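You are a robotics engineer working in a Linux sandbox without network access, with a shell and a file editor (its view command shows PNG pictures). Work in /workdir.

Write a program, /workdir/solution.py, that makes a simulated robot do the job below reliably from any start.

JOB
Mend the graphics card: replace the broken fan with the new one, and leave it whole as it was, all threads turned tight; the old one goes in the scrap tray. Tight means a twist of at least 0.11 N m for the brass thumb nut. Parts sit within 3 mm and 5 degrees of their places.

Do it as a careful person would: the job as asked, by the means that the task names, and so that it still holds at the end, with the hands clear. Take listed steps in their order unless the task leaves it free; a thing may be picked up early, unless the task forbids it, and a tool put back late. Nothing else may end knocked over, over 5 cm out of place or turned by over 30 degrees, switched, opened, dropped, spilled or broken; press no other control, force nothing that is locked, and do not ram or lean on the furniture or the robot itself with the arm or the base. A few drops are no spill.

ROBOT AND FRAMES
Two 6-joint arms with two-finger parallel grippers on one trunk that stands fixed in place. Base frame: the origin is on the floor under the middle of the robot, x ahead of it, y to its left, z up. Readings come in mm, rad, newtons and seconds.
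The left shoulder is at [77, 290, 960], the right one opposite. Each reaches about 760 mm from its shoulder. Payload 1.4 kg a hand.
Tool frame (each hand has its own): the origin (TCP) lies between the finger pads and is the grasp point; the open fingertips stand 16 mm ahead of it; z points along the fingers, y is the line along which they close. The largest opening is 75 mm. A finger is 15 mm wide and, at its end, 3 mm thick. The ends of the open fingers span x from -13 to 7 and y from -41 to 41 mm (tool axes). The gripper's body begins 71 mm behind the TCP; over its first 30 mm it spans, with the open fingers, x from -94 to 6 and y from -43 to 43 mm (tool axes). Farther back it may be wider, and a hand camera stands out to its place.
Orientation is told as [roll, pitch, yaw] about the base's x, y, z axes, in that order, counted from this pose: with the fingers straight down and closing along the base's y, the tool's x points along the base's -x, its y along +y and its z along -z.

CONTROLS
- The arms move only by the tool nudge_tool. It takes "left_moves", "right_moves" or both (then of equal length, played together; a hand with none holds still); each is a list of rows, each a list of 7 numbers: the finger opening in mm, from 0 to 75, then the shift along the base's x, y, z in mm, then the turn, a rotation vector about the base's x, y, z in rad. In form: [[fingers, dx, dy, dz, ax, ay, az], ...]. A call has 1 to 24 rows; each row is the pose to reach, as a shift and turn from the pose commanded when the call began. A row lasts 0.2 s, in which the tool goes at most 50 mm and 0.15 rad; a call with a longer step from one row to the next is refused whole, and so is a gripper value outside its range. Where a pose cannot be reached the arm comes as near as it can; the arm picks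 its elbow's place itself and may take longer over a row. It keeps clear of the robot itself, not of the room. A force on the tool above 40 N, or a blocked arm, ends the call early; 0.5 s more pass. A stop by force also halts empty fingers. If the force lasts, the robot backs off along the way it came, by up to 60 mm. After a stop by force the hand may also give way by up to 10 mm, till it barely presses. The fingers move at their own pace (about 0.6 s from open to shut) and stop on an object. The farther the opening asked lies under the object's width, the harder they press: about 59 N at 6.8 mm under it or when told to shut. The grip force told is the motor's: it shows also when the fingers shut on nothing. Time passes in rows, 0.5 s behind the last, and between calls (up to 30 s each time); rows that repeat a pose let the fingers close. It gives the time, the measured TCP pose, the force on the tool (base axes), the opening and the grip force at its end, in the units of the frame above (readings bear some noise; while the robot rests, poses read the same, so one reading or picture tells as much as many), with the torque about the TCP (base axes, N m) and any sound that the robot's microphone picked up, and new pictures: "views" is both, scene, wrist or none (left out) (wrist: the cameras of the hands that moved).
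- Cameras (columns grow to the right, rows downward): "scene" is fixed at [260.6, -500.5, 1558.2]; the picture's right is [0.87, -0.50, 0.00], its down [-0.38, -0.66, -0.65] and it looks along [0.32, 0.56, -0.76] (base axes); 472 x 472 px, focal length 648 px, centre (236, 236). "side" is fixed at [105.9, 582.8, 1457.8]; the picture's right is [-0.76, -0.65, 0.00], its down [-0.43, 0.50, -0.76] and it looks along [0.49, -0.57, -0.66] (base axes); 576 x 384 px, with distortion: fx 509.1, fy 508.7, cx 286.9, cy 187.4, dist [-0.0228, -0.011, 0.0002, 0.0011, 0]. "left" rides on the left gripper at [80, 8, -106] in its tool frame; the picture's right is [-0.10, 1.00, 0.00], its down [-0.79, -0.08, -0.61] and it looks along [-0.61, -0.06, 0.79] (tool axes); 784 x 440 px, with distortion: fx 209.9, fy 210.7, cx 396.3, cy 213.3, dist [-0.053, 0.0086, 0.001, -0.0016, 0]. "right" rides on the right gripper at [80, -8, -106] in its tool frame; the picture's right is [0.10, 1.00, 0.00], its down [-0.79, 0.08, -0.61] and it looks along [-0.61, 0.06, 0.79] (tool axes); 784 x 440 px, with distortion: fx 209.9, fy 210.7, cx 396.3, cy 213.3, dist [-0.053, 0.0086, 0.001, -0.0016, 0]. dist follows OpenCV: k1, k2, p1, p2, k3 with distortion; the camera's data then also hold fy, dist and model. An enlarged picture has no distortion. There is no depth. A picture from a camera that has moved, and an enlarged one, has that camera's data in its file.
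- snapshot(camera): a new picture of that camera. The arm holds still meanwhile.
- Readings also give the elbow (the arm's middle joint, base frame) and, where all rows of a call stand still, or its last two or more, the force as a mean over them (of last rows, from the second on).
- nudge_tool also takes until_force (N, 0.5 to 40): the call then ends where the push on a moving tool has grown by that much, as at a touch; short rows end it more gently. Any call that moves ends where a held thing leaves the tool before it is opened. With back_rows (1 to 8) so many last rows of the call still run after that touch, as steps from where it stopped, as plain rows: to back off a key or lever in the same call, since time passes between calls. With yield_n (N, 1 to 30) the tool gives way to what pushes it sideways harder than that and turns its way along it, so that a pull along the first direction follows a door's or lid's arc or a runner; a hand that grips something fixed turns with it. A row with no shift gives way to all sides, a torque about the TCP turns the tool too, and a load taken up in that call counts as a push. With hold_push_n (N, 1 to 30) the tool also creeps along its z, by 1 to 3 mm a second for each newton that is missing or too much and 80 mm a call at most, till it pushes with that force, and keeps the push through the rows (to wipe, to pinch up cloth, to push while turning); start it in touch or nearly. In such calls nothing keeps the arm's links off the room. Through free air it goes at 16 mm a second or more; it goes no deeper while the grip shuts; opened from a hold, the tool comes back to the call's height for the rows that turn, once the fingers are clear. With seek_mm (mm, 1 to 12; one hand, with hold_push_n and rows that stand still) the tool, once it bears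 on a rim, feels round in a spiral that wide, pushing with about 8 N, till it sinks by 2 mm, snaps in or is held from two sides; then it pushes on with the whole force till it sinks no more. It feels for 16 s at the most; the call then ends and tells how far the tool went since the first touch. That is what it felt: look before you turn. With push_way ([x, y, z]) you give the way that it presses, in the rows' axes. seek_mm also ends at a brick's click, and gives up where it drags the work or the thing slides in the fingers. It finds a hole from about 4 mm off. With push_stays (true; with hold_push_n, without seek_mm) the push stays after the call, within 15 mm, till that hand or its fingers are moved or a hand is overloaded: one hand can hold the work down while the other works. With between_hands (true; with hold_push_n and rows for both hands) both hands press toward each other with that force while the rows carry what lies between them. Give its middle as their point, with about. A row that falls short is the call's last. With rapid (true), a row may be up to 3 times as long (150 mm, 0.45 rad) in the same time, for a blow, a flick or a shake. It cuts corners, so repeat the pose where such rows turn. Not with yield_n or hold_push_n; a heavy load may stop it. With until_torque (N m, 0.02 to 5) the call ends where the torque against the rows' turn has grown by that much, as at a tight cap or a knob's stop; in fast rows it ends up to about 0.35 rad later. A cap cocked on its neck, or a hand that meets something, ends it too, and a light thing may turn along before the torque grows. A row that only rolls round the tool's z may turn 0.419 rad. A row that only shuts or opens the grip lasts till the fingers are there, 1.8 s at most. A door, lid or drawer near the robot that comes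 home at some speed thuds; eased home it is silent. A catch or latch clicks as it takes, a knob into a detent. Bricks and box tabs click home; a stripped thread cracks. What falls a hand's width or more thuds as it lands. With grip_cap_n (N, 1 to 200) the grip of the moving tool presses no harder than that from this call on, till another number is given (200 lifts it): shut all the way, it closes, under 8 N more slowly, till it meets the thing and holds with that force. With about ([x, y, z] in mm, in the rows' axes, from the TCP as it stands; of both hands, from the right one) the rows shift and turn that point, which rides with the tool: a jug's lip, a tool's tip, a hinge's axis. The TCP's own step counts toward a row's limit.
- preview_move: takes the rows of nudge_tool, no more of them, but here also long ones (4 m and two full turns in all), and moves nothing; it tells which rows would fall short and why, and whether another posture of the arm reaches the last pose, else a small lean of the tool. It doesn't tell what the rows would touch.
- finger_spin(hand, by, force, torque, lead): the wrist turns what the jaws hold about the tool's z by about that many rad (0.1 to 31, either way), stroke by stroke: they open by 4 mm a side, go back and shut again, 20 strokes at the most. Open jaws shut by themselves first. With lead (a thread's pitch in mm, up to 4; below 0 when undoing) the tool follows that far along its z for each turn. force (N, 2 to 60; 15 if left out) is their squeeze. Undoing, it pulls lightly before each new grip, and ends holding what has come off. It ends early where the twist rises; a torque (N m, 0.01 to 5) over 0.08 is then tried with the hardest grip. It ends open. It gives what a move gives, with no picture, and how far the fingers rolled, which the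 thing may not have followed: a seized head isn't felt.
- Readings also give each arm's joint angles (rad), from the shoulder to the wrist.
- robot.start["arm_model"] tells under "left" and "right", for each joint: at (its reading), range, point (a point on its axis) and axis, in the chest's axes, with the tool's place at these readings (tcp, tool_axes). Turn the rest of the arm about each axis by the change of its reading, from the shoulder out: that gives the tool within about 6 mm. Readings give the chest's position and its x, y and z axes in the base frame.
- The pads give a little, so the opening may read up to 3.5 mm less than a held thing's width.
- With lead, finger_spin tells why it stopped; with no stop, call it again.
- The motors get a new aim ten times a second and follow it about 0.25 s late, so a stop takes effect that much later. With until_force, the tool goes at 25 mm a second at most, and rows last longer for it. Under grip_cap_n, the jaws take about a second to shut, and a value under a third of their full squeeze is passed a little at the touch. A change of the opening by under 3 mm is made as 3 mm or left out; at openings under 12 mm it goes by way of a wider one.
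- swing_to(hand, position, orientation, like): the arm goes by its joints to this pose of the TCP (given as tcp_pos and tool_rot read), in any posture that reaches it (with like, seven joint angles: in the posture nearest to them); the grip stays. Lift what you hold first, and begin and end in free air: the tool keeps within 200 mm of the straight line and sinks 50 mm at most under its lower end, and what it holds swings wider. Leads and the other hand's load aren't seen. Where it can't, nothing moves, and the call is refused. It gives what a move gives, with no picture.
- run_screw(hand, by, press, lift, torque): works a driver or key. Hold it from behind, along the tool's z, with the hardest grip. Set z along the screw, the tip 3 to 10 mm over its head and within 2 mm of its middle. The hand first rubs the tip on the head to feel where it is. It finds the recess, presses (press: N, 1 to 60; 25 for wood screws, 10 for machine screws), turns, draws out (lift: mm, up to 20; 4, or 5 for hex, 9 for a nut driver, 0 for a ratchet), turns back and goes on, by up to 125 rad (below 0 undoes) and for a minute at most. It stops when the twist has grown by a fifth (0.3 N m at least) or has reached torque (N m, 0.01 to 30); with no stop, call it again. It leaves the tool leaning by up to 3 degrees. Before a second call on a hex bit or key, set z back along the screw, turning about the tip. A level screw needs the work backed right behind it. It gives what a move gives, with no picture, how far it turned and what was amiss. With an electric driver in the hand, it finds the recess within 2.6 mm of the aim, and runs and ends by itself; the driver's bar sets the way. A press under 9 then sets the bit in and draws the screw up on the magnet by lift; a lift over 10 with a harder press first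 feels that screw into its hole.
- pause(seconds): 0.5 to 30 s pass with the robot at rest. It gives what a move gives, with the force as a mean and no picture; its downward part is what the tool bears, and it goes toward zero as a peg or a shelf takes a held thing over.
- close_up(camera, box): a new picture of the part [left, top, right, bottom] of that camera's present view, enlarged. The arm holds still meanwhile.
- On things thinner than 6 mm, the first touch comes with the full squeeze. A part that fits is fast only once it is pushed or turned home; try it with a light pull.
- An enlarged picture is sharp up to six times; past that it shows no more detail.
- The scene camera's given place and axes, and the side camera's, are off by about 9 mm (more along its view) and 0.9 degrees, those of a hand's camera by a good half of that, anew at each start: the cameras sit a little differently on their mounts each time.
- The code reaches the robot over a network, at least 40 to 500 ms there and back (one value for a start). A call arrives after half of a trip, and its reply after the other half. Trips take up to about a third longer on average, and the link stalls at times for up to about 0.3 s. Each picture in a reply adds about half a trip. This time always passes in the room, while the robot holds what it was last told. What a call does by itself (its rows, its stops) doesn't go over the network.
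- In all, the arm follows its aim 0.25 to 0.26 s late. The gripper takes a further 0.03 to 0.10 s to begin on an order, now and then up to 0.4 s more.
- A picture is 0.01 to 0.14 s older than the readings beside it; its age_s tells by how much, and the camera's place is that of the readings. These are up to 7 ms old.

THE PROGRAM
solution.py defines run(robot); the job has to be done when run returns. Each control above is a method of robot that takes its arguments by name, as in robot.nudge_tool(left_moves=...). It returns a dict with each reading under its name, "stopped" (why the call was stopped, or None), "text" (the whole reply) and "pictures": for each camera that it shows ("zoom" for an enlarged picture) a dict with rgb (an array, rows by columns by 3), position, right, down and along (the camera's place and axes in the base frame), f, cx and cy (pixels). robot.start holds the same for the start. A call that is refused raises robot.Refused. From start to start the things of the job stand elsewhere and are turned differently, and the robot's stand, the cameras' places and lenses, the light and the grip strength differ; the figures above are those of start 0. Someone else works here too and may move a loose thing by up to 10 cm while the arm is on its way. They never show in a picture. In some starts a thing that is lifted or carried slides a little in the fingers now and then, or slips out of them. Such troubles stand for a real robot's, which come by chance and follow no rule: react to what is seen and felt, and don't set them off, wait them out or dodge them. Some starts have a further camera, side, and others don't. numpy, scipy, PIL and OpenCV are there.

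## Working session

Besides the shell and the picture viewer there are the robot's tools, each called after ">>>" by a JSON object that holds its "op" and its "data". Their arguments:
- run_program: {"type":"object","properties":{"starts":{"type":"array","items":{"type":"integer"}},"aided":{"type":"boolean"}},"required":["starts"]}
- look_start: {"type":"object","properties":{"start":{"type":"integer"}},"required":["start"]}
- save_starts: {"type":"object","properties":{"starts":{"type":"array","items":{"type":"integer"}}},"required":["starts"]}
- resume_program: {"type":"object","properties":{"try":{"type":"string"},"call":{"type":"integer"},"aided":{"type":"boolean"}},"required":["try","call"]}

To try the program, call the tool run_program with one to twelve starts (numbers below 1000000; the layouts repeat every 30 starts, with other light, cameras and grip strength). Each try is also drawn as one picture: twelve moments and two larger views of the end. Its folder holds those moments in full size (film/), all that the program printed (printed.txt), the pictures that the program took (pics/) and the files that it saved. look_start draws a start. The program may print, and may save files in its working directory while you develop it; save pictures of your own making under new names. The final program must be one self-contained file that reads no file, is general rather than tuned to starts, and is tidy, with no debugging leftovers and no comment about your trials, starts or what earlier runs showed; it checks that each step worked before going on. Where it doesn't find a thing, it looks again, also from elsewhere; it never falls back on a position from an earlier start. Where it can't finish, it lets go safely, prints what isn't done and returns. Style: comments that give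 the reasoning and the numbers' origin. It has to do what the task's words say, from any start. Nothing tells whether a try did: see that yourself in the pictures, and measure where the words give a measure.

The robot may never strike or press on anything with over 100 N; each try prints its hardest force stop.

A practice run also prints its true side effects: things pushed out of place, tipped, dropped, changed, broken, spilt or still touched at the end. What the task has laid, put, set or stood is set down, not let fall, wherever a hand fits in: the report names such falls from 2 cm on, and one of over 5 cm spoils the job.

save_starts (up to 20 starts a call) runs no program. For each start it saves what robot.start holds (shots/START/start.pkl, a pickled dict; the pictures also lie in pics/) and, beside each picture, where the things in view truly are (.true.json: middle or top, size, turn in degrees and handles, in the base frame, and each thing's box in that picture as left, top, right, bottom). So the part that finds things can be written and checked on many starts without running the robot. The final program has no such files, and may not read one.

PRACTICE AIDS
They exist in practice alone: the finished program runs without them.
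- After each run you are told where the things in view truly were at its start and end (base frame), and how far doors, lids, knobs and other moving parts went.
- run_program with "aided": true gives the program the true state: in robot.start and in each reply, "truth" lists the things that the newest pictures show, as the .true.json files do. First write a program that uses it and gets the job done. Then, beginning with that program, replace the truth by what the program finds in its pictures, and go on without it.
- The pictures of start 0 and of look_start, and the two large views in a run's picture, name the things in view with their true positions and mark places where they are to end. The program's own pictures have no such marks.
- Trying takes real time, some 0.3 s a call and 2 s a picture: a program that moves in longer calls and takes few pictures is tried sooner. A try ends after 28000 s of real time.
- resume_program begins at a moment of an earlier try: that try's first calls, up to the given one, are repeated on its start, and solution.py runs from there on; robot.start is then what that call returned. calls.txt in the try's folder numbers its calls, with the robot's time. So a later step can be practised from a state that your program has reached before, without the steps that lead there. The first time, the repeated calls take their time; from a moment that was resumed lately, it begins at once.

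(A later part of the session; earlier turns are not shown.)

```bash
cd /workdir && cat src/15_things.py src/20_arm.py
```

```text
# ---------------------------------------------------------------- the things
# A thing's frame lies in the middle of its top, z up. The card's frame is that of its shroud,
# with x from the bracket towards the broken fan. The sizes were measured by fitting each
# outline to close-ups from several sides, and hold to about 0.1 mm.

TABLE = 740.0    # nominal; what it is off by goes into each arm's calibration
STUD_X, STUD_TOP = 67.0, 8.5
FAN_X, FAN_Z, PEG_TOP = 27.95, -3.2, -6.0


class Thing:
    period = 2 * np.pi     # the turn after which it looks the same
    ways = 2               # from so many sides the fingers can take it
    mark = (0, 0, 0)       # the middle of its tell-tale colour
    patch = 40             # how wide that colour spreads
    least_share = 0.7      # of its edges in view, so many have to be found
    balance = 0            # the x of its centre of mass
    leeway = 0.07          # how far from level it may be found

    def __init__(self, name):
        self.name = name
        self.pose = None      # where it was last seen,
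        self.missing = False  # and whether it has since failed to be there
        self.seat = None      # its place in the card's frame, if it belongs to the card
        self.fitted = False   # whether it sits there
        self.in_hand = None   # its pose in the tool's frame, while it is held

    @property
    def height(self):
        return -self.low[2]

    def put(self, pose):
        self.pose, self.missing = pose, False

    def lying(self, x, y, yaw):
        return at(x, y, TABLE + self.height, yaw)

    def body(self, margin=0):
        return corners(np.subtract(self.low, margin), np.add(self.high, margin))

    def underside(self, margin=0):
        """Points at most 12 mm apart all over its bottom."""
        ticks = [np.linspace(a - margin, b + margin, int((b - a + 2 * margin) / 12) + 2)
                 for a, b in zip(self.low[:2], self.high[:2])]
        return np.array([[x, y, self.low[2]] for x in ticks[0] for y in ticks[1]])

    def distance(self, points):
        """How far points (base frame) lie outside it, seen from above."""
        local = apply(inv(self.pose), points)[..., :2]
        return np.linalg.norm(local - np.clip(local, self.low[:2], self.high[:2]), axis=-1)

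    def grip(self, yaw, lean):
        """The tool's pose in this thing's frame. The hand leans back towards its camera to reach
        farther; it then also takes the thing nearer its edge, and the tip's lower corner, 5.5 mm
        off its middle, keeps the same depth."""
        tip = at(-17 * lean, 0, 5.5 * np.sin(lean) - self.depth)
        return at(self.balance, yaw=yaw) @ tip @ frame(rot([0, -lean, 0])) @ at(z=FINGER_TIP) @ DOWN

    def covers(self, view, pose):
        """The pixels that it takes up at this pose (camera frame)."""
        return view.area(apply(pose, self.body()), convex=True)

    def recognised(self, fit):
        return fit.share >= self.least_share and fit.count >= min(50, 0.3 * len(fit.edges.points))


def fan_face(label=True):
    face = joined(ring([x, y, 0], 2.3, -1, GREY, 10) for x in (-20, 20) for y in (-20, 20))
    return face + ring([0, 0, 0], 23.47, -1, RED if label else GREY, 48) + FAN_LABEL[:32 * label]


FAN_LABEL = ring([0, 0, -0.55], 7.18, 1, RED, 32)  # white on the blue hub


class Fan(Thing):
    low, high, period, ways = (-25, -25, -10), (25, 25, 0), np.pi / 2, 4
    width, opening, depth = 50, 68, 8
    clear = PEG_TOP - FAN_Z + 10   # so far above its seat it is just off its pins
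    face = fan_face()

    def edges(self, eye):
        """The face and, where it lies on a plain ground, the dark frame's outline."""
        if self.fitted or self.in_hand is not None:
            return self.face
        far, near = box_sides(eye, 25, 25, 4, -1, RED, 3.0)
        return self.face + far + near.moved(at(z=-9.7))

    @staticmethod
    def tint(red, green, blue):
        return blue - red > 0.35


class BrokenFan(Fan):
    face = fan_face(label=False)
    least_share = 0.6

    @staticmethod
    def tint(red, green, blue):
        return (red - blue > 0.45) & (red - green < 0.55) & (green - blue < 0.7)


class Shroud(Thing):
    low, high, period, patch = (-79, -29.5, -19), (79, 29.5, 0), np.pi, 110
    width, opening, depth = 59, 75, 12
    clear = STUD_TOP + 2.4
    holes = [ring([x, 0, 0], 22.5, -1, RED, 64) for x in (-28, 28)]

    def edges(self, eye):
        # Where a wall faces the eye, the rim is white on white.
        return box_sides(eye, 79, 29.5, 5, 1, RED)[0] + joined(self.holes)

    def covers(self, view, pose):
        area = super().covers(view, pose)
        for hole in self.holes:
            top, under = (view.area(apply(pose @ at(z=z), hole.points)) for z in (0, -2.5))
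            area *= 1 - top * under
        return area

    @staticmethod
    def tint(red, green, blue):
        return (green > 0.25) & (red - blue > 0.1)


class Nut(Thing):
    low, high, patch, period, ways = (-8, -8, -16), (8, 8, 0), 16, 0, 8
    width, opening, depth = 15.8, 34, 10
    clear, leeway = STUD_TOP, 0.003
    middle = np.array([0, 0, -8])
    pitch, thread = 0.8, 4.7   # it leaves its thread so far above the shroud, still on the stud
    rise = 0.0                 # how far above the shroud it stands while it is on its stud

    def edges(self, eye):
        """Its outline; brass has next to no blue in it. The knurls' mean radius is 7.9 mm and
        the plain collar's 7.6 mm."""
        towards = np.arctan2(eye[1], eye[0])
        half = np.arccos(min(1, 7.8 / np.hypot(eye[0], eye[1])))
        edges = (ring([0, 0, -15.56], 7.6, -1, BLUE, 30, towards, half)
                 + ring([0, 0, -1.2], 7.9, -1, BLUE, 30, towards + np.pi, np.pi - half))
        for angle in (towards - half, towards + half):
            out = np.array([np.cos(angle), np.sin(angle), 0])
            edges += segment(7.6 * out - [0, 0, 15], 7.6 * out - [0, 0, 10], -out, BLUE, 1.5)
            edges += segment(7.9 * out - [0, 0, 8], 7.9 * out - [0, 0, 2], -out, BLUE, 1.5)
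        return edges

    @staticmethod
    def tint(red, green, blue):
        return (green - blue > 0.7) & (red - green < 0.75)


class Tray(Thing):
    low, high, period, patch = (-60, -55, -26), (60, 55, 0), np.pi, 100
    floor, mark = -22, (0, 0, -18)
    least_share = 0.6

    def edges(self, eye):
        far, near = box_sides(eye, 60, 55, 12, -1, (-1, 1, 0), 3.0)
        return far + near.moved(at(z=-25))

    @staticmethod
    def tint(red, green, blue):
        return red - green > 0.75


def card_board():
    """The green board and its gold contacts, told from the mat by hue, since they mirror the
    lamps and may be darker or brighter than it."""
    z, green, gold = -27.9, (0, -1, 1), (-1, 0, 1)
    return joined([segment([-95, 36.1, z], [80, 36.1, z], [0, -1, 0], green, 4),
                   segment([31, -33.1, z], [80, -33.1, z], [0, 1, 0], green, 4),
                   segment([-95, -33.1, z], [-61, -33.1, z], [0, 1, 0], green, 4),
                   segment([82.25, -31, z], [82.25, 34, z], [-1, 0, 0], green, 3),
                   segment([-43, -35.5, z], [27, -35.5, z], [0, 1, 0], RED, 3),
                   segment([-43, -40.65, z], [27, -40.65, z], [0, 1, 0], gold, 3),
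                   segment([-57.6, -36.5, z], [-57.6, -40, z], [1, 0, 0], gold, 1),
                   segment([27.0, -36.5, z], [27.0, -40, z], [-1, 0, 0], gold, 1)])


def card_metal():
    """The ends of the heat sink's 18 fins and the three sockets behind the bracket."""
    fins = [Edges([[s * 76.2, y, -13] for y in np.linspace(-25.85, 25.85, 18)], [0, 1, 0], [s, 0, 0], RED)
            for s in (1, -1)]
    sockets = [segment([-88.2, y - 6, -21.2], [-88.2, y + 6, -21.2], [1, 0, 0], RED)
               + joined(segment([-97, y + 8 * s, -21.2], [-89, y + 8 * s, -21.2], [0, s, 0], RED) for s in (1, -1))
               for y in (-20.2, 1.9, 23.95)]
    return joined(fins + sockets)


class Card(Thing):
    low, high = (-102, -42, -32), (84, 38, 16)
    width, opening, depth, balance = 59, 75, 14, -5
    mark, tint = (-FAN_X, 0, FAN_Z), staticmethod(Fan.tint)
    board, metal = card_board(), card_metal()

    def __init__(self):
        super().__init__("card")
        self.shroud, self.old_fan, self.new_fan = Shroud("shroud"), BrokenFan("broken fan"), Fan("new fan")
        self.nuts = [Nut("thumb nut at the card's end"), Nut("thumb nut by the bracket")]
        self.parts = [self.shroud, self.old_fan, self.new_fan, *self.nuts]
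        seats = [at(), at(FAN_X, 0, FAN_Z), at(FAN_X, 0, FAN_Z), at(STUD_X, 0, 16), at(-STUD_X, 0, 16)]
        for part, seat in zip(self.parts, seats):
            part.seat, part.fitted = seat, part is not self.new_fan

    def put(self, pose):
        super().put(pose)
        for part in self.parts:
            if part.fitted:
                part.put(pose @ part.seat)

    def edges(self, eye):
        good_fan = at(*self.mark)
        if self.shroud.fitted:
            seen = ~blocked(eye, self.board.points, Shroud.low, Shroud.high)
            return self.shroud.edges(eye) + self.board[seen] + FAN_LABEL.moved(good_fan)
        base = self.board + self.metal
        hidden = (blocked(eye, base.points, (-75, -26, -28), (75, 26, -13.2))
                  | blocked(eye, base.points, (-53, -25, -13), (53, 25, FAN_Z)))
        faces = [fan.face.moved(fan.seat) for fan in (self.old_fan, self.new_fan) if fan.fitted]
        return joined([base[~hidden], Fan.face.moved(good_fan), *faces])


# ---------------------------------------------------------------- the arms

class Trouble(Exception):
    """A step that could not be done."""


class Link:
    """The robot and its newest readings."""

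    def __init__(self, robot):
        self.robot, self.readings = robot, robot.start

    def call(self, name, **arguments):
        try:
            reply = getattr(self.robot, name)(**arguments)
        except self.robot.Refused as why:
            raise Trouble(f"{name} was refused: {why}")
        if "left_tcp_pos" in reply:
            self.readings = reply
        return reply


class Camera:
    """A camera that is fixed in the room."""

    def __init__(self, link, name):
        self.link, self.name = link, name
        self.wide = View(link.robot.start["pictures"][name])

    @property
    def pose(self):
        return self.wide.pose

    def view(self, reply):
        view = View(next(iter(reply["pictures"].values())))
        view.pose = self.pose
        return view

    def snapshot(self):
        return self.view(self.link.call("snapshot", camera=self.name))

    def close_up(self, points):
        """An enlarged picture that holds these points (base frame)."""
        size = np.array([self.wide.width, self.wide.height])
        spots = self.wide.project(apply(inv(self.pose), points))
        low, high = np.clip(spots.min(0), 0, size - 40), np.clip(spots.max(0), 40, size)
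        box = [int(v) for v in (*low, *np.maximum(high, low + 20))]
        return self.view(self.link.call("close_up", camera=self.name, box=box))


class HandCamera(Camera):
    """A camera that rides on a hand. The hand is masked out of its views."""

    def __init__(self, arm):
        super().__init__(arm.link, arm.side)
        self.arm = arm
        self.seat = self.seat_as_told = inv(arm.read_pose()) @ self.wide.pose

    @property
    def pose(self):
        return self.arm.pose @ self.seat

    def view(self, reply):
        view = super().view(reply)
        outlines = [apply(inv(self.seat), outline) for outline in finger_outlines(self.arm.gap)]
        return view.without(np.max([view.area(outline) for outline in outlines], 0))

    def calibrate(self):
        """Find the camera's true seat on the hand from the open fingers in its picture."""
        told, edges = inv(self.seat_as_told), finger_edges(self.arm.gap)
        view = super().view(self.link.call("close_up", camera=self.name, box=[306, 170, 486, 270]))
        fit = max((Fit(view, lambda eye: edges, told @ at(0.8 * across, y, 0.6 * across),
                       (8, 8, 8, 0.008, 0.008, 0.008), (30, 20, 12, 8, 5, 3, 2), told)
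                   for across in (-9, -4.5, 0, 4.5, 9) for y in (-7, 0, 7)), key=lambda fit: fit.count)
        self.seat = inv(fit.pose)
        return fit.share > 0.7


class Chain:
    """The kinematics that robot.start tells for one arm."""
    JOINTS = [0, 1, 3, 4, 5, 6]  # the third of the seven listed joints does not move

    def __init__(self, model, chest):
        self.zero = np.array(model["at"])[self.JOINTS]
        self.limits = np.array(model["range"])[self.JOINTS]
        self.points = np.array(model["point"])[self.JOINTS] + chest
        axes = np.array(model["axis"])[self.JOINTS]
        self.axes = axes / np.linalg.norm(axes, axis=1)[:, None]
        u, _, v = np.linalg.svd(np.array(model["tool_axes"]).T)
        self.tool = frame(u @ v, np.array(model["tcp"]) + chest)
        self.foot = self.points[0, :2]
        self.wrist = apply(inv(self.tool), self.points[3])
        self.length = np.linalg.norm(np.diff(self.points[1:4], axis=0), axis=1).sum()

    def forward(self, q, slopes=False):
        pose, axes, points = np.eye(4), [], []
        for axis, point, angle in zip(self.axes, self.points, q - self.zero):
            axes.append(pose[:3, :3] @ axis)
            points.append(apply(pose, point))
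            turn = rot(axis * angle)
            pose = pose @ frame(turn, point - turn @ point)
        pose = pose @ self.tool
        if not slopes:
            return pose
        return pose, np.r_[np.cross(axes, pose[:3, 3] - points).T, np.transpose(axes)]

    def inverse(self, goal, q):
        """Joint angles for a pose, and by how much they miss it (1 rad counts as 300 mm)."""
        weights = np.array([1, 1, 1, 300, 300, 300.0])
        for _ in range(40):
            pose, slopes = self.forward(q, True)
            miss = gap_between(goal, pose) * weights
            if np.linalg.norm(miss) < 0.01:
                break
            slopes *= weights[:, None]
            step = np.linalg.solve(slopes.T @ slopes + 50 * np.eye(6), slopes.T @ miss)
            moved = np.clip(q + step * min(1, 0.4 / abs(step).max()), *self.limits.T)
            if abs(moved - q).max() < 1e-6:
                break
            q = moved
        return q, np.linalg.norm(miss)

    def bearing(self, place):
        return np.arctan2(place[1] - self.foot[1], place[0] - self.foot[0])

    def roll(self, pose):
        """How far a tool that points about downward is turned from the arm's bearing."""
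        return wrap(np.arctan2(-pose[0, 1], pose[1, 1]) - self.bearing(pose[:3, 3]))

    def stretch(self, pose):
        """The distance from shoulder to wrist at this pose, as a share of the longest."""
        wrist = apply(pose, self.wrist)
        out = np.linalg.norm(wrist[:2] - self.foot) - np.linalg.norm(self.points[1, :2] - self.foot)
        return np.hypot(out, wrist[2] - self.points[1, 2]) / self.length


class Arm:
    """One arm, driven by where its fingers truly are rather than by where they are read."""

    # How far each joint trails its command before friction lets it go, and the play between its
    # motor and its link (half widths, measured with small steps in free air).
    DEAD_BAND = np.array([0.32, 1.24, 0.66, 0.6, 0.72, 0.76]) * DEG
    BIAS = np.array([0.08, -0.1, -0.04, 0.04, 0.02, 0.02]) * DEG
    PLAY = np.array([0.16, 0.03, 0.05, 0.19, 0.16, 0.17]) * DEG

    # Spread of the unknown errors: six joint offsets, the shoulder's height, the hand's seat on
    # the wrist (six), and last the x, y and heading of the thing that is being looked at.
    SPREAD = np.r_[[1.5 * DEG] * 6, 6, [0.8] * 3, [0.3 * DEG] * 3, 100, 100, 1]

    def __init__(self, link, side):
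        self.link, self.side = link, side
        start = link.robot.start
        self.chain = Chain(start["arm_model"][side], start["chest position"])
        self.errors, self.doubt = np.zeros(16), np.diag(self.SPREAD ** 2)
        self.landmark, self.taught = None, False
        self.lead = np.zeros(6)   # command minus reading, per joint
        self.play = np.zeros(6)   # reading minus link, per joint
        self.q = self.read_joints()
        self.opening = min(75.0, self.gap)
        self.camera = HandCamera(self)
        self.held = None

    # ---- where it is

    def reading(self, name):
        return self.link.readings[f"{self.side}_{name}"]

    def read_pose(self):
        roll, pitch, yaw = self.reading("tool_rot")
        turn = rot([0, 0, yaw]) @ rot([0, pitch, 0]) @ rot([roll, 0, 0])
        return frame(turn, self.reading("tcp_pos")) @ DOWN

    def read_joints(self):
        # The pose is told more finely than the joint angles are.
        told = np.array(self.reading("joint angles"))[Chain.JOINTS]
        return self.chain.inverse(self.read_pose(), told)[0]

    def pose_with(self, errors):
        bent = self.chain.forward(self.q - self.play + errors[:6])
        return at(z=errors[6]) @ bent @ twist(errors[7:13])

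    @property
    def pose(self):
        return self.pose_with(self.errors)

    @property
    def gap(self):
        return self.reading("finger_gap")

    def joints_for(self, pose, near):
        """The readings (without play) at which the tool truly has this pose, and the miss."""
        bent = at(z=-self.errors[6]) @ pose @ inv(twist(self.errors[7:13]))
        q, miss = self.chain.inverse(bent, near + self.errors[:6])
        return q - self.errors[:6], miss

    def learn(self, thing, fit):
        """Kalman update of the arm's errors from the sight of a thing that lies flat.

        Its height and level are known. Its place is taken, in this order, to be just what it was
        at the last update, about where it was last seen, or anywhere."""
        def misfit(step):
            errors = self.errors + step
            lies = thing.lying(*errors[13:])
            return untwist(inv(lies) @ self.pose_with(errors) @ self.camera.seat @ fit.pose)

        noise = np.diag(np.r_[[0.7] * 3, [0.25 * DEG] * 3] ** 2 + (3 * fit.doubt) ** 2)
        places = [(None, None)] * (self.landmark is thing)
        places += [(thing.pose, (8, 8, 3 * DEG))] * (thing.pose is not None)
        for pose, spread in places + [(self.camera.pose @ fit.pose, self.SPREAD[13:])]:
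            if pose is not None:
                self.errors[13:] = pose[0, 3], pose[1, 3], yaw_of(pose)
                self.doubt[13:], self.doubt[:, 13:] = 0, 0
                self.doubt[13:, 13:] = np.diag(np.square(spread))
            miss, slopes = jacobian(misfit, self.SPREAD * 1e-4)
            weight = np.linalg.inv(slopes @ self.doubt @ slopes.T + noise)
            if miss @ weight @ miss < 22:  # chi-square of six values, passed once in a thousand
                gain = self.doubt @ slopes.T @ weight
                self.errors -= gain @ miss
                self.doubt -= gain @ slopes @ self.doubt
                self.doubt[:6, :6] += np.eye(6) * (0.02 * DEG) ** 2  # sag changes with posture
                self.landmark, self.taught = thing, True
                return
        self.landmark = None

    # ---- moving

    def send(self, rows, **options):
        """Play rows of (opening, joint aims, how much further each joint is commanded).

        Tells whether until_torque ended them; any other stop is a Trouble."""
        limits = np.array([47, 0.145]) * (3 if options.get("rapid") else 1)  # just under a row's
        last, steps = self.q + self.lead, []
        for opening, aim, lead in rows:
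            step = gap_between(self.chain.forward(aim + lead), self.chain.forward(last))
            count = int(max(np.linalg.norm(step.reshape(2, 3), axis=1) / limits)) + 1
            steps += [(opening, aim, command) for command in np.linspace(last, aim + lead, count + 1)[1:]]
            last = aim + lead
        for first in range(0, len(steps), 24):
            openings, aims, commands = zip(*steps[first:first + 24])
            origin = self.chain.forward(self.q + self.lead)
            moves = [[float(opening), *gap_between(self.chain.forward(command), origin).tolist()]
                     for opening, command in zip(openings, commands)]
            reply = self.link.call("nudge_tool", **{f"{self.side}_moves": moves}, **options)
            stop = reply["stopped"] or next((key for key in reply if "out of reach" in key), None)
            if stop and not reply["stopped"]:  # the command is then unknown, and a swing sets it anew
                self.link.call("swing_to", hand=self.side, position=self.reading("tcp_pos"),
                               orientation=self.reading("tool_rot"), like=self.reading("joint angles"))
            before, self.q, self.opening = self.q, self.read_joints(), openings[-1]
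            for step in np.diff([before, *(() if stop else aims[:-1]), self.q], axis=0):
                self.play = np.clip(self.play + step, -self.PLAY, self.PLAY)
            self.lead = np.zeros(6) if stop else commands[-1] - self.q
            if stop and "until_torque" in options and "torque" in stop:
                return True
            if stop:
                raise Trouble(f"the {self.side} arm stopped: {stop}")
        return False

    def follow(self, poses, opening=None, **options):
        """Go through these true poses, each joint led by its dead band in the way that it goes.

        With an opening the fingers go there first, while the arm pushes no way."""
        q, rows, way = self.q - self.play, [], np.clip(self.lead / self.DEAD_BAND, -1, 1)
        if opening is None:
            opening = self.opening
        else:
            rows, way = [(self.opening, self.q, self.BIAS)] * 2 + [(opening, self.q, self.BIAS)], 0
        if opening == 0:
            self.landmark = None  # shut fingers move things
        for pose in poses:
            aim, miss = self.joints_for(pose, q)
            if miss > 5:
                raise Trouble(f"the {self.side} arm cannot reach {pose[:3, 3].round()}")
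            way = np.clip(way + (aim - q) / (0.1 * DEG), -1, 1)
            rows.append((opening, aim + way * self.PLAY, way * self.DEAD_BAND + self.BIAS))
            q = aim
        rest = rows[-1:] * (2 if len(poses) > 1 else 0)  # lets the joints stop before they are read
        return self.send(rows + rest, **options)

    def fingers(self, opening):
        self.follow([], opening)

    def line(self, goal, step, start=None):
        """Poses on the straight way to goal; the wrist turns round by the side it can."""
        start = self.pose if start is None else start
        headings = [self.chain.bearing(pose[:3, 3]) + self.chain.roll(pose) for pose in (start, goal)]
        leans = [rot([0, 0, -h]) @ pose[:3, :3] for h, pose in zip(headings, (start, goal))]
        lean, shift = rotvec(leans[1] @ leans[0].T), goal[:3, 3] - start[:3, 3]
        turn = headings[1] - headings[0]
        count = int(max(np.linalg.norm(shift) / step, np.hypot(np.linalg.norm(lean), turn) / 0.12)) + 1
        return [frame(rot([0, 0, headings[0] + s * turn]) @ rot(s * lean) @ leans[0],
                      start[:3, 3] + s * shift) for s in np.arange(1, count + 1) / count]

    def move(self, goal, step=10.0, opening=None):
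        self.follow(self.line(goal, step), opening)

    def settle(self, goal, slack, point=(0, 0, 0), tries=10):
        """Bring a point of the tool within slack (sideways, height, tilt, heading) of its goal.

        A joint that moves lands with a scatter of about 0.15 degrees, so each try moves as few
        joints as will do and leaves the rest stuck in the middle of their dead bands. Gives the
        number of tries that it took."""
        weights = 1 / np.array(slack)[[0, 0, 1, 2, 2, 3]]
        choices = [np.array(c) for c in itertools.product((False, True), repeat=6) if any(c)]
        for done in range(tries):
            pose = self.pose
            miss = gap_between(goal @ at(*point), pose @ at(*point)) * weights
            if abs(miss).max() < 1:
                return done
            slopes = self.chain.forward(self.q, True)[1]
            slopes[:3] += np.cross(slopes[3:].T, pose[:3, :3] @ point).T
            slopes *= weights[:, None]
            best, step = np.inf, None
            for moved in choices:
                part = np.linalg.lstsq(slopes[:, moved], miss, rcond=None)[0]
                cost = (np.sum((miss - slopes[:, moved] @ part) ** 2)
                        + np.sum((slopes[:, moved] * 0.07 * DEG) ** 2))
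                if cost < best:
                    best, step = cost, np.zeros(6)
                    step[moved] = part
            way = np.sign(step)
            step *= min(1, 2.5 * DEG / abs(step).max())
            aim = self.q + step + abs(way) * (way * self.PLAY - self.play)
            lead = way * np.maximum(0.9 * self.DEAD_BAND, way * (self.lead - self.BIAS))
            self.send([(self.opening, aim, self.BIAS + lead)])
        return tries
```

```bash
cd /workdir && cat src/30_table.py src/40_hands.py
```

```text
# ---------------------------------------------------------------- the table

class Ground:
    """The table seen from above: where the mat is, and how far the view over it is open."""
    CELL, CORNER = 2.5, np.array([100, -560])
    GRID = np.dstack([*(np.mgrid[:320, :500] * CELL + CORNER[:, None, None]), np.zeros((320, 500))])

    # Beyond the mat anything may stand, and the leaflet does. It rises 265 mm as it leans back
    # about 100, and the same steep slope is kept from the things on the mat.
    SLOPE = 2.5

    def __init__(self):
        self.mat, self.open = np.zeros((2, 320, 500), np.uint8)
        self.room = self.beyond = np.zeros((320, 500), np.float32)

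    def cells(self, points):
        cells = np.round((np.asarray(points)[..., :2] - self.CORNER) / self.CELL).astype(int)
        return tuple(np.clip(cells, 0, np.array(self.mat.shape) - 1).T)

    def colours(self, view, z):
        """Which cells of the plane at height z a view shows, and their red, green and blue as
        logarithms relative to the mat's, which takes out the lamps' and the camera's cast."""
        points = apply(inv(view.pose), self.GRID + [0, 0, z])
        shown = view.shows(points)
        colours = np.log(view.sample(view.project(points), view.image) + 8)
        middle = shown & (abs(self.GRID[..., :2] - [430, 50]) < [130, 250]).all(-1)  # mostly mat
        if middle.sum() < 1000:
            middle = shown
        samples = colours[middle] if middle.any() else np.zeros((1, 3))
        blueness = samples[:, 2] - samples[:, 0]
        samples = samples[blueness >= np.median(blueness) - 0.1]  # drops the floor and the table
        mat = np.median(samples - samples[:, 1:2], 0) + np.median(samples[:, 1])
        return shown, np.moveaxis(colours - mat, -1, 0)

    def seeds(self, view, thing):
        """The places where a view shows most of this thing's colour, best first."""
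        z = thing.lying(0, 0, 0)[2, 3] + thing.mark[2]
        shown, colours = self.colours(view, z)
        size = int(thing.patch / self.CELL) | 1
        amount = cv2.GaussianBlur((shown & thing.tint(*colours)).astype(np.float32), (0, 0), size / 3)
        peaks = (amount > 0.06) & (amount >= cv2.dilate(amount, np.ones((size, size))))
        if thing.pose is not None:  # what has been seen before is moved or rolls only so far
            peaks &= thing.distance(self.GRID) < 200
        return (self.GRID[peaks] + [0, 0, z])[np.argsort(-amount[peaks])]

    def add(self, view, things):
        """Take in the mat that a view shows: the largest patch of its colour, in light or shade,
        together with what is known to lie on it."""
        shown, (red, green, blue) = self.colours(view, TABLE)
        blueness = cv2.GaussianBlur(blue - red, (0, 0), 1.5)
        plain = shown & (blueness > -0.04) & (blueness < 0.15) & (green > -1)  # table and paper: under -0.06
        plain = cv2.morphologyEx(plain.astype(np.uint8), cv2.MORPH_OPEN, np.ones((7, 7)))
        for thing in things:
            plain |= thing.distance(self.GRID) < 20
        outlines = cv2.findContours(plain, cv2.RETR_EXTERNAL, cv2.CHAIN_APPROX_NONE)[0]
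        if not outlines:
            return
        outline = max(outlines, key=cv2.contourArea)
        cv2.fillPoly(self.mat, [cv2.convexHull(outline)], 1)
        eye = tuple(int(v) for v in self.cells(view.pose[:3, 3])[::-1])
        for point in outline[:, 0]:  # nothing tall stands between the eye and the mat that it sees
            cv2.line(self.open, eye, tuple(int(v) for v in point), 1, 2)
        self.open[self.GRID[..., 0] < 300] = 1  # where the arms themselves stand
        self.room = cv2.distanceTransform(self.mat & self.open, cv2.DIST_L2, 5) * self.CELL
        self.beyond = cv2.distanceTransform(1 - self.open, cv2.DIST_L2, 5) * self.CELL

    def headroom(self, points, things, margin):
        """How far the lowest of these points is above what stands within margin of it."""
        beyond = self.beyond[self.cells(points)]
        tops = np.where(beyond > 0, TABLE + self.SLOPE * (beyond + margin), 0)
        for thing in things:
            top = thing.pose[2, 3] + thing.high[2]
            tops = np.maximum(tops, top - self.SLOPE * np.maximum(thing.distance(points) - margin, 0))
        return (points[:, 2] - tops).min()

    def free(self, thing, pose, others, margin):
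        """Whether the thing would lie on the mat here, that far from its edge and the others."""
        points = apply(pose, thing.underside())
        return (self.room[self.cells(points)].min() > margin
                and all(other.distance(points).min() > margin for other in others))

    def places(self, near):
        """Places on the mat, 15 mm apart, the nearest first."""
        places = self.GRID[::6, ::6, :2][self.room[::6, ::6] > 30]
        return places[np.argsort(np.linalg.norm(places - near[:2], axis=1))]


# ---------------------------------------------------------------- seeing and handling

# Slack for Arm.settle: sideways, height, tilt and heading.
ROUGH, FINE = (2, 3, 2 * DEG, 3 * DEG), (0.7, 1.2, 1 * DEG, 1.5 * DEG)
LEANS = np.array([0, 12, 22, 32, 40]) * DEG  # beyond 40 degrees the camera would touch the table
HOVER = 60       # a thing is first looked at from so far above the grip
CLEARANCE = 12   # kept while travelling: four times what the tool strays from its path
ELBOW_ROOM = 25  # kept round what is put down, for the fingers that take it again


def along_ray(eye, pose, point, z):
    """The pose, slid along the line of sight to one of its points till that is at height z."""
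    ray = apply(pose, point) - eye
    return at(*(ray * ((z - eye[2]) / ray[2] - 1))) @ pose


class Bench:
    """The two arms, what they know of the table, and how they move things about on it."""

    def __init__(self, robot):
        link = Link(robot)
        self.left, self.right = self.arms = [Arm(link, side) for side in ("left", "right")]
        self.room_cameras = [Camera(link, name) for name in ("scene", "side") if name in robot.start["pictures"]]
        self.card, self.tray, self.ground = Card(), Tray("scrap tray"), Ground()
        self.things = [self.card, self.tray, *self.card.parts]
        self.parked = []

    def lying(self, but=None):
        """What lies about by itself."""
        return [thing for thing in self.things
                if thing.pose is not None and thing.in_hand is None and not thing.fitted and thing is not but]

    # ---- seeing

    def view_of(self, camera, thing, points):
        """A close-up, without what is held in front of the thing or lies on it."""
        view = camera.close_up(points)
        covers = [(arm.held, arm.pose @ arm.held.in_hand) for arm in self.arms if arm.held not in (None, thing)]
        if thing in (self.card, self.tray) and thing.pose is not None:
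            covers += [(other, other.pose) for other in self.lying(thing) if thing.distance(other.pose[:3, 3]) == 0]
        for other, pose in covers:
            view = view.without(other.covers(view, inv(view.pose) @ pose))
        return view

    def is_good_fan(self, thing, place):
        """The card's good fan looks just like the new one, and must never be taken for it."""
        card = self.card
        return (thing is card.new_fan and card.pose is not None
                and np.linalg.norm(place[:2] - apply(card.pose, card.mark)[:2]) < 32)

    def match(self, view, thing, poses, span):
        """The thing's fit near any of these poses, or None."""
        spread = (span, span, span, thing.leeway, thing.leeway, 0.1)
        guesses = [inv(view.pose) @ pose for pose in poses]
        fit = search(view, thing.edges, guesses, spread, span, 1.5 if span < 10 else 3, 3 if span < 10 else 6)
        if thing.recognised(fit) and not self.is_good_fan(thing, (view.pose @ fit.pose)[:3, 3]):
            return fit

    def guesses(self, view, thing, pose):
        """This pose turned every way about the thing's mark, and at other heights on the same
        line of sight: the arm may be off, or the thing may have fallen on another."""
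        count = max(1, round(thing.period / (10 * DEG)))
        turns = thing.period * (np.arange(count) - count // 2) / count
        mark, z = at(*thing.mark), apply(pose, thing.mark)[2]
        return [along_ray(view.pose[:3, 3], pose @ mark @ at(yaw=turn) @ inv(mark), thing.mark, z + lift)
                for turn in turns for lift in (0, 16, 32, -16)]

    def note(self, arm, thing, fit):
        """Take in a sighting by a hand's camera."""
        if not isinstance(thing, (Nut, Tray)):  # these show their tilt too poorly to learn from
            arm.learn(thing, fit)
        pose = arm.camera.pose @ fit.pose
        if isinstance(thing, Nut) and abs(pose[2, 3] - TABLE - thing.height) < 6:
            # So small a thing shows its distance less well than the table's height is known.
            pose = along_ray(arm.camera.pose[:3, 3], pose, thing.middle, TABLE + thing.height / 2)
        thing.put(pose)

    def scan(self, camera, view, thing):
        """Look for a thing wherever a wide view shows its colour."""
        span, size = 10 + thing.patch / 4, np.linalg.norm(np.subtract(thing.body(), thing.mark), axis=1).max()
        seeds = [seed for seed in self.ground.seeds(view, thing) if not self.is_good_fan(thing, seed)]
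        if isinstance(thing, Nut):
            others = [nut for nut in self.card.nuts if nut is not thing and not nut.missing]
            seeds = [seed for seed in seeds if all(nut.distance(seed) > 8 for nut in others)]
        for seed in seeds[:5]:
            reach = size + span
            close = self.view_of(camera, thing, seed + corners((-reach, -reach, 0), (reach, reach, 0)))
            pose = at(*seed, 0 if thing.pose is None else yaw_of(thing.pose)) @ inv(at(*thing.mark))
            fit = self.match(close, thing, self.guesses(close, thing, pose), span)
            if fit:
                if isinstance(camera, HandCamera) and not isinstance(thing, (Nut, Tray)):
                    camera.arm.learn(thing, fit)
                pose = along_ray(camera.pose[:3, 3], camera.pose @ fit.pose, (0, 0, 0), TABLE + thing.height)
                thing.put(level(pose))
                return True
        return False

    def locate(self, arm, thing, stray=np.inf):
        """Look at a thing from near. If it is not about where it was, plans made for it are void."""
        thing = self.card if thing.fitted else thing
        before = thing.pose
        view = self.view_of(arm.camera, thing, apply(before, thing.body(10)))
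        fit = self.match(view, thing, [before @ at(yaw=turn) for turn in (0, -0.06, 0.06)], 7.5)
        if not fit:
            view = self.view_of(arm.camera, thing, apply(before, thing.body(33)))
            fit = self.match(view, thing, self.guesses(view, thing, before), 33)
        if not fit:
            thing.missing = True
            self.scan(arm.camera, arm.camera.snapshot(), thing)
            raise Trouble(f"the {thing.name} is not where it was")
        self.note(arm, thing, fit)
        if np.linalg.norm(apply(thing.pose, thing.body()) - apply(before, thing.body()), axis=1).max() > stray:
            raise Trouble(f"the {thing.name} has moved")

    def viewpoints(self, arm):
        """High and near the robot, clear of anything on the table: first one that looks out over
        the mat, then the parking place, which looks down on its near side, then two more."""
        s = 1 if arm is self.left else -1
        return [at(x, s * y, z, -s * yaw) @ frame(rot([0, -lean, 0])) @ DOWN for x, y, z, yaw, lean in
                ((350, 300, 1000, 0.55, 0.7), (270, 360, 950, 0.3, 0), (350, 130, 1000, 0.1, 0.55),
                 (360, 150, 950, 0.6, 0.1))]

    def look_round(self, arm, viewpoint, wanted):
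        self.travel(arm, viewpoint, 75)
        view = arm.camera.snapshot()
        for thing in wanted:
            if thing.missing or (thing is self.card and not arm.taught):
                self.scan(arm.camera, view, thing)
                view.pose = arm.camera.pose
        if arm.taught:  # before that, the view's direction is some degrees off
            self.ground.add(view, [thing for thing in self.lying() if not thing.missing])

    def find(self, wanted):
        """Look for those of these things that are missing, from everywhere there is to look."""
        for arm in self.arms:
            for viewpoint in self.viewpoints(arm):
                if any(thing.missing for thing in wanted):
                    self.look_round(arm, viewpoint, wanted)
        for thing in wanted:
            for camera in self.room_cameras:
                if thing.missing:
                    self.park_both()
                    self.scan(camera, camera.snapshot(), thing)
            if thing.missing:
                raise Trouble(f"the {thing.name} is nowhere to be seen")

    def look_in_hand(self, arm, view=None):
        """Measure how the held thing sits in the fingers, and tell whether it was recognised."""
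        thing, pose = arm.held, arm.pose @ arm.held.in_hand
        view = view or arm.camera.close_up(apply(pose, thing.body(10)))
        # The pads leave it free to slide along them and to swivel about the line between them.
        swivels = [arm.pose @ frame(rot([0, angle, 0]), (0, 0, 10)) @ at(z=-10) @ thing.in_hand
                   for angle in (0, -0.15, 0.15, -0.3, 0.3)]
        fit = self.match(view, thing, [pose], 4.5) or self.match(view, thing, swivels, 15)
        if fit:
            seen = arm.camera.seat @ fit.pose
            if isinstance(thing, Nut):  # its depth between the fingers is known better than it is seen
                seen = along_ray(arm.camera.seat[:3, 3], seen, thing.middle, apply(thing.in_hand, thing.middle)[2])
            thing.in_hand = seen
        return bool(fit)

    # ---- planning

    def strain(self, arm, pose, thing):
        """How awkward a tool pose is for taking or leaving a thing; infinite out of reach. The
        unit is one degree of lean, and a millimetre of lacking room counts as four."""
        stretches = [arm.chain.stretch(at(z=z) @ pose) for z in (0, HOVER)]
        roll, lean = abs(arm.chain.roll(pose)), tilt_of(pose @ DOWN)
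        if max(stretches) > 0.975 or min(stretches) < 0.45 or roll + 0.6 * lean > 1.8:
            return np.inf
        fingers, body = (apply(pose, points) for points in hand_points(thing.opening))
        tip, others = apply(pose, (0, 0, FINGER_TIP)), self.lying(thing)
        beside = [other for other in others if other.distance(tip) > 0]
        room = min(self.ground.headroom(body, others, 8), self.ground.headroom(fingers, beside, 4))
        cost = lean / DEG + 4 * roll ** 2 + 300 * max(0, max(stretches) - 0.93) + 4 * max(0, 5 - room)
        if isinstance(thing, Fan) and self.card.distance(tip) == 0:  # only the long sides have room
            cost += 1000 * (1 - abs(pose[:3, 1] @ self.card.pose[:3, 1]))
        return cost

    def plan(self, thing, start, goals, arms, leans=LEANS):
        """The easiest way to take a thing from start to one of goals: (strain, arm, grip, goal)."""
        best = (np.inf, None, None, None)
        for arm, way, lean in itertools.product(arms, range(thing.ways), leans):
            grip = thing.grip(2 * np.pi * way / thing.ways, lean)
            taking = self.strain(arm, start @ grip, thing)
            for goal in goals if taking < best[0] else ():
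                total = taking + self.strain(arm, goal @ grip, thing)
                if total < best[0]:
                    best = (total, arm, grip, goal)
        return best

    def spots(self, thing, near, yaws):
        """Poses at which the thing can lie on the mat, the nearest first."""
        others = self.lying(thing)
        for place in self.ground.places(near):
            for yaw in yaws:
                pose = thing.lying(*place, yaw)
                if self.ground.free(thing, pose, others, ELBOW_ROOM):
                    yield pose

    # ---- moving

    def travel(self, arm, goal, opening=None):
        """Up, over and down, and no higher than need be, so that what slips falls a short way."""
        for other in self.arms:
            if other is not arm and other not in self.parked:
                self.park(other)
        self.parked = [other for other in self.arms if other is not arm]
        points = np.concatenate(hand_points(arm.gap if opening is None else opening))
        if arm.held:
            points = np.r_[points, apply(arm.held.in_hand, arm.held.underside())]
        path, rises = [arm.pose], []
        for pose in arm.line(goal, 25)[:-1]:
            bearing, excess = arm.chain.bearing(pose[:3, 3]), max(0, arm.chain.stretch(pose) - 0.975)
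            path.append(at(*(-excess * arm.chain.length * np.array([np.cos(bearing), np.sin(bearing)]))) @ pose)
        path.append(goal)
        for pose in path:
            low = apply(pose, points)
            # A loose part that has been moved unseen stands up to 20 mm high.
            room = min(self.ground.headroom(low, self.lying(), CLEARANCE), low[:, 2].min() - TABLE - 20)
            rises.append(max(0, CLEARANCE - room))
        over = [at(z=max(rises[max(0, k - 1):k + 2])) @ pose for k, pose in enumerate(path)]
        climb = arm.line(over[0], 15) + over[:1] * 2 if rises[0] > 3 else []  # the arm cuts corners
        arm.follow(climb + over[1:] + arm.line(goal, 15, over[-1]), opening)

    def park(self, arm):
        was_parked, self.parked = self.parked, self.arms
        try:
            self.travel(arm, self.viewpoints(arm)[1], None if arm.held else 75)
        finally:
            self.parked = was_parked
        self.parked = [*was_parked, arm]

    def park_both(self):
        for arm in self.arms:
            if arm not in self.parked:
                self.park(arm)

    def hold(self, arm, thing):
        """Check that the shut fingers are on the thing, and from now on count it as held."""
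        if not self.grips(arm, thing):
            raise Trouble(f"the fingers shut to {arm.gap} mm, which is not the {thing.name}")
        arm.held, thing.in_hand, thing.fitted = thing, inv(arm.pose) @ thing.pose, False

    @staticmethod
    def grips(arm, thing):
        return -3.5 < arm.gap - thing.width < 2.5  # the pads give up to 3.5 mm

    def pick(self, arm, thing, grip):
        self.travel(arm, at(z=HOVER) @ thing.pose @ grip, thing.opening)
        self.locate(arm, thing)
        high, low = (at(z=z) @ thing.pose @ grip for z in (HOVER - 15, thing.depth + 9))
        arm.follow(arm.line(high, 15) + arm.line(low, 10, high))
        self.locate(arm, thing, stray=12)
        arm.settle(at(z=thing.depth + 9) @ thing.pose @ grip, ROUGH)
        arm.move(thing.pose @ grip, 4)
        self.locate(arm, thing, stray=6)
        arm.settle(thing.pose @ grip, FINE)
        arm.fingers(0)
        self.hold(arm, thing)
        arm.move(at(z=24) @ arm.pose, 3)  # slowly, and far enough to clear any pins

    def let_go(self, arm):
        thing = arm.held
        thing.put(arm.pose @ thing.in_hand)
        arm.held = thing.in_hand = None
        arm.fingers(min(thing.opening, thing.width + 14))

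    def set_down(self, arm, goal):
        """Lower the held thing till it stands at goal, and only then let go of it."""
        thing = arm.held
        self.travel(arm, at(z=30) @ goal @ inv(thing.in_hand))
        self.look_in_hand(arm)
        # The joints are soft: 5 mm too far presses with about 4 N.
        near, pressed = (at(z=z) @ goal @ inv(thing.in_hand) for z in (8, -5))
        arm.follow(arm.line(near, 8) + arm.line(pressed, 2.5, near))
        if apply(arm.pose @ thing.in_hand, thing.underside())[:, 2].min() > goal[2, 3] - thing.height + 6:
            self.ground.room[self.ground.cells(apply(goal, thing.underside()))] = 0
            raise Trouble(f"something is in the way of the {thing.name}")
        self.let_go(arm)
        thing.put(level(thing.pose, goal[2, 3]))
        arm.move(at(z=40) @ arm.pose)

    def put_aside(self, arm):
        """Set the held thing down on the best of the free spots nearby."""
        thing, here = arm.held, arm.pose @ arm.held.in_hand
        yaws = yaw_of(here) + np.array([0, -30, 30, -60, 60, -90, 90]) * DEG
        rated = ((self.strain(arm, spot @ inv(thing.in_hand), thing)
                  + 0.2 * np.linalg.norm(spot[:2, 3] - here[:2, 3]), spot)
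                 for spot in self.spots(thing, here[:3, 3], yaws))
        choice = list(itertools.islice((pair for pair in rated if pair[0] < np.inf), 150))
        if not choice:
            raise Trouble(f"there is no room for the {thing.name}")
        self.set_down(arm, min(choice, key=lambda pair: pair[0])[1])

    def fetch(self, thing, goals, arms, leans=LEANS):
        """Take a thing so that one of these arms can bring it to one of goals; gives the arm and
        the goal. If no one grip does, it is first moved to where both arms reach with ease."""
        strain, arm, grip, goal = self.plan(thing, thing.pose, goals, arms, leans)
        if strain > 150:  # out of reach, or the hand would not fit in
            yaws = np.arange(0, thing.period or 1, 30 * DEG)
            relays = []
            for spot in itertools.islice(self.spots(thing, np.array([340, 0]), yaws), 0, 200, 7):
                turned = [spot @ at(yaw=2 * np.pi * way / thing.ways) for way in range(thing.ways)]
                first = self.plan(thing, thing.pose, turned if thing.period < 4 else [spot], self.arms)
                if first[0] < np.inf:
                    relays.append((first[0] + self.plan(thing, first[3], goals, arms, leans)[0], *first[1:]))
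            relay = min(relays, key=lambda way: way[0], default=(np.inf,))
            if relay[0] < strain:
                self.pick(relay[1], thing, relay[2])
                self.set_down(relay[1], relay[3])
                strain, arm, grip, goal = self.plan(thing, thing.pose, goals, arms, leans)
        if strain == np.inf:
            raise Trouble(f"the {thing.name} is out of reach")
        self.pick(arm, thing, grip)
        return arm, goal

    def recover(self):
        """After a trouble: empty the hands, lift them clear, and find what has gone astray."""
        for arm in self.arms:
            thing = arm.held
            if thing and not self.grips(arm, thing):
                fell = arm.pose @ thing.in_hand
                self.let_go(arm)
                thing.put(thing.lying(fell[0, 3], fell[1, 3], yaw_of(fell)))
                thing.missing = True
            if arm not in self.parked:
                opening = None if arm.held else min(75, arm.gap + 16)
                arm.move(at(z=30) @ arm.pose, 5, opening)
                for thing in self.things:
                    if thing.missing and thing.pose is not None:
                        self.scan(arm.camera, arm.camera.snapshot(), thing)
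            if arm.held:
                self.put_aside(arm)
        self.find([thing for thing in self.things if thing.missing])
```

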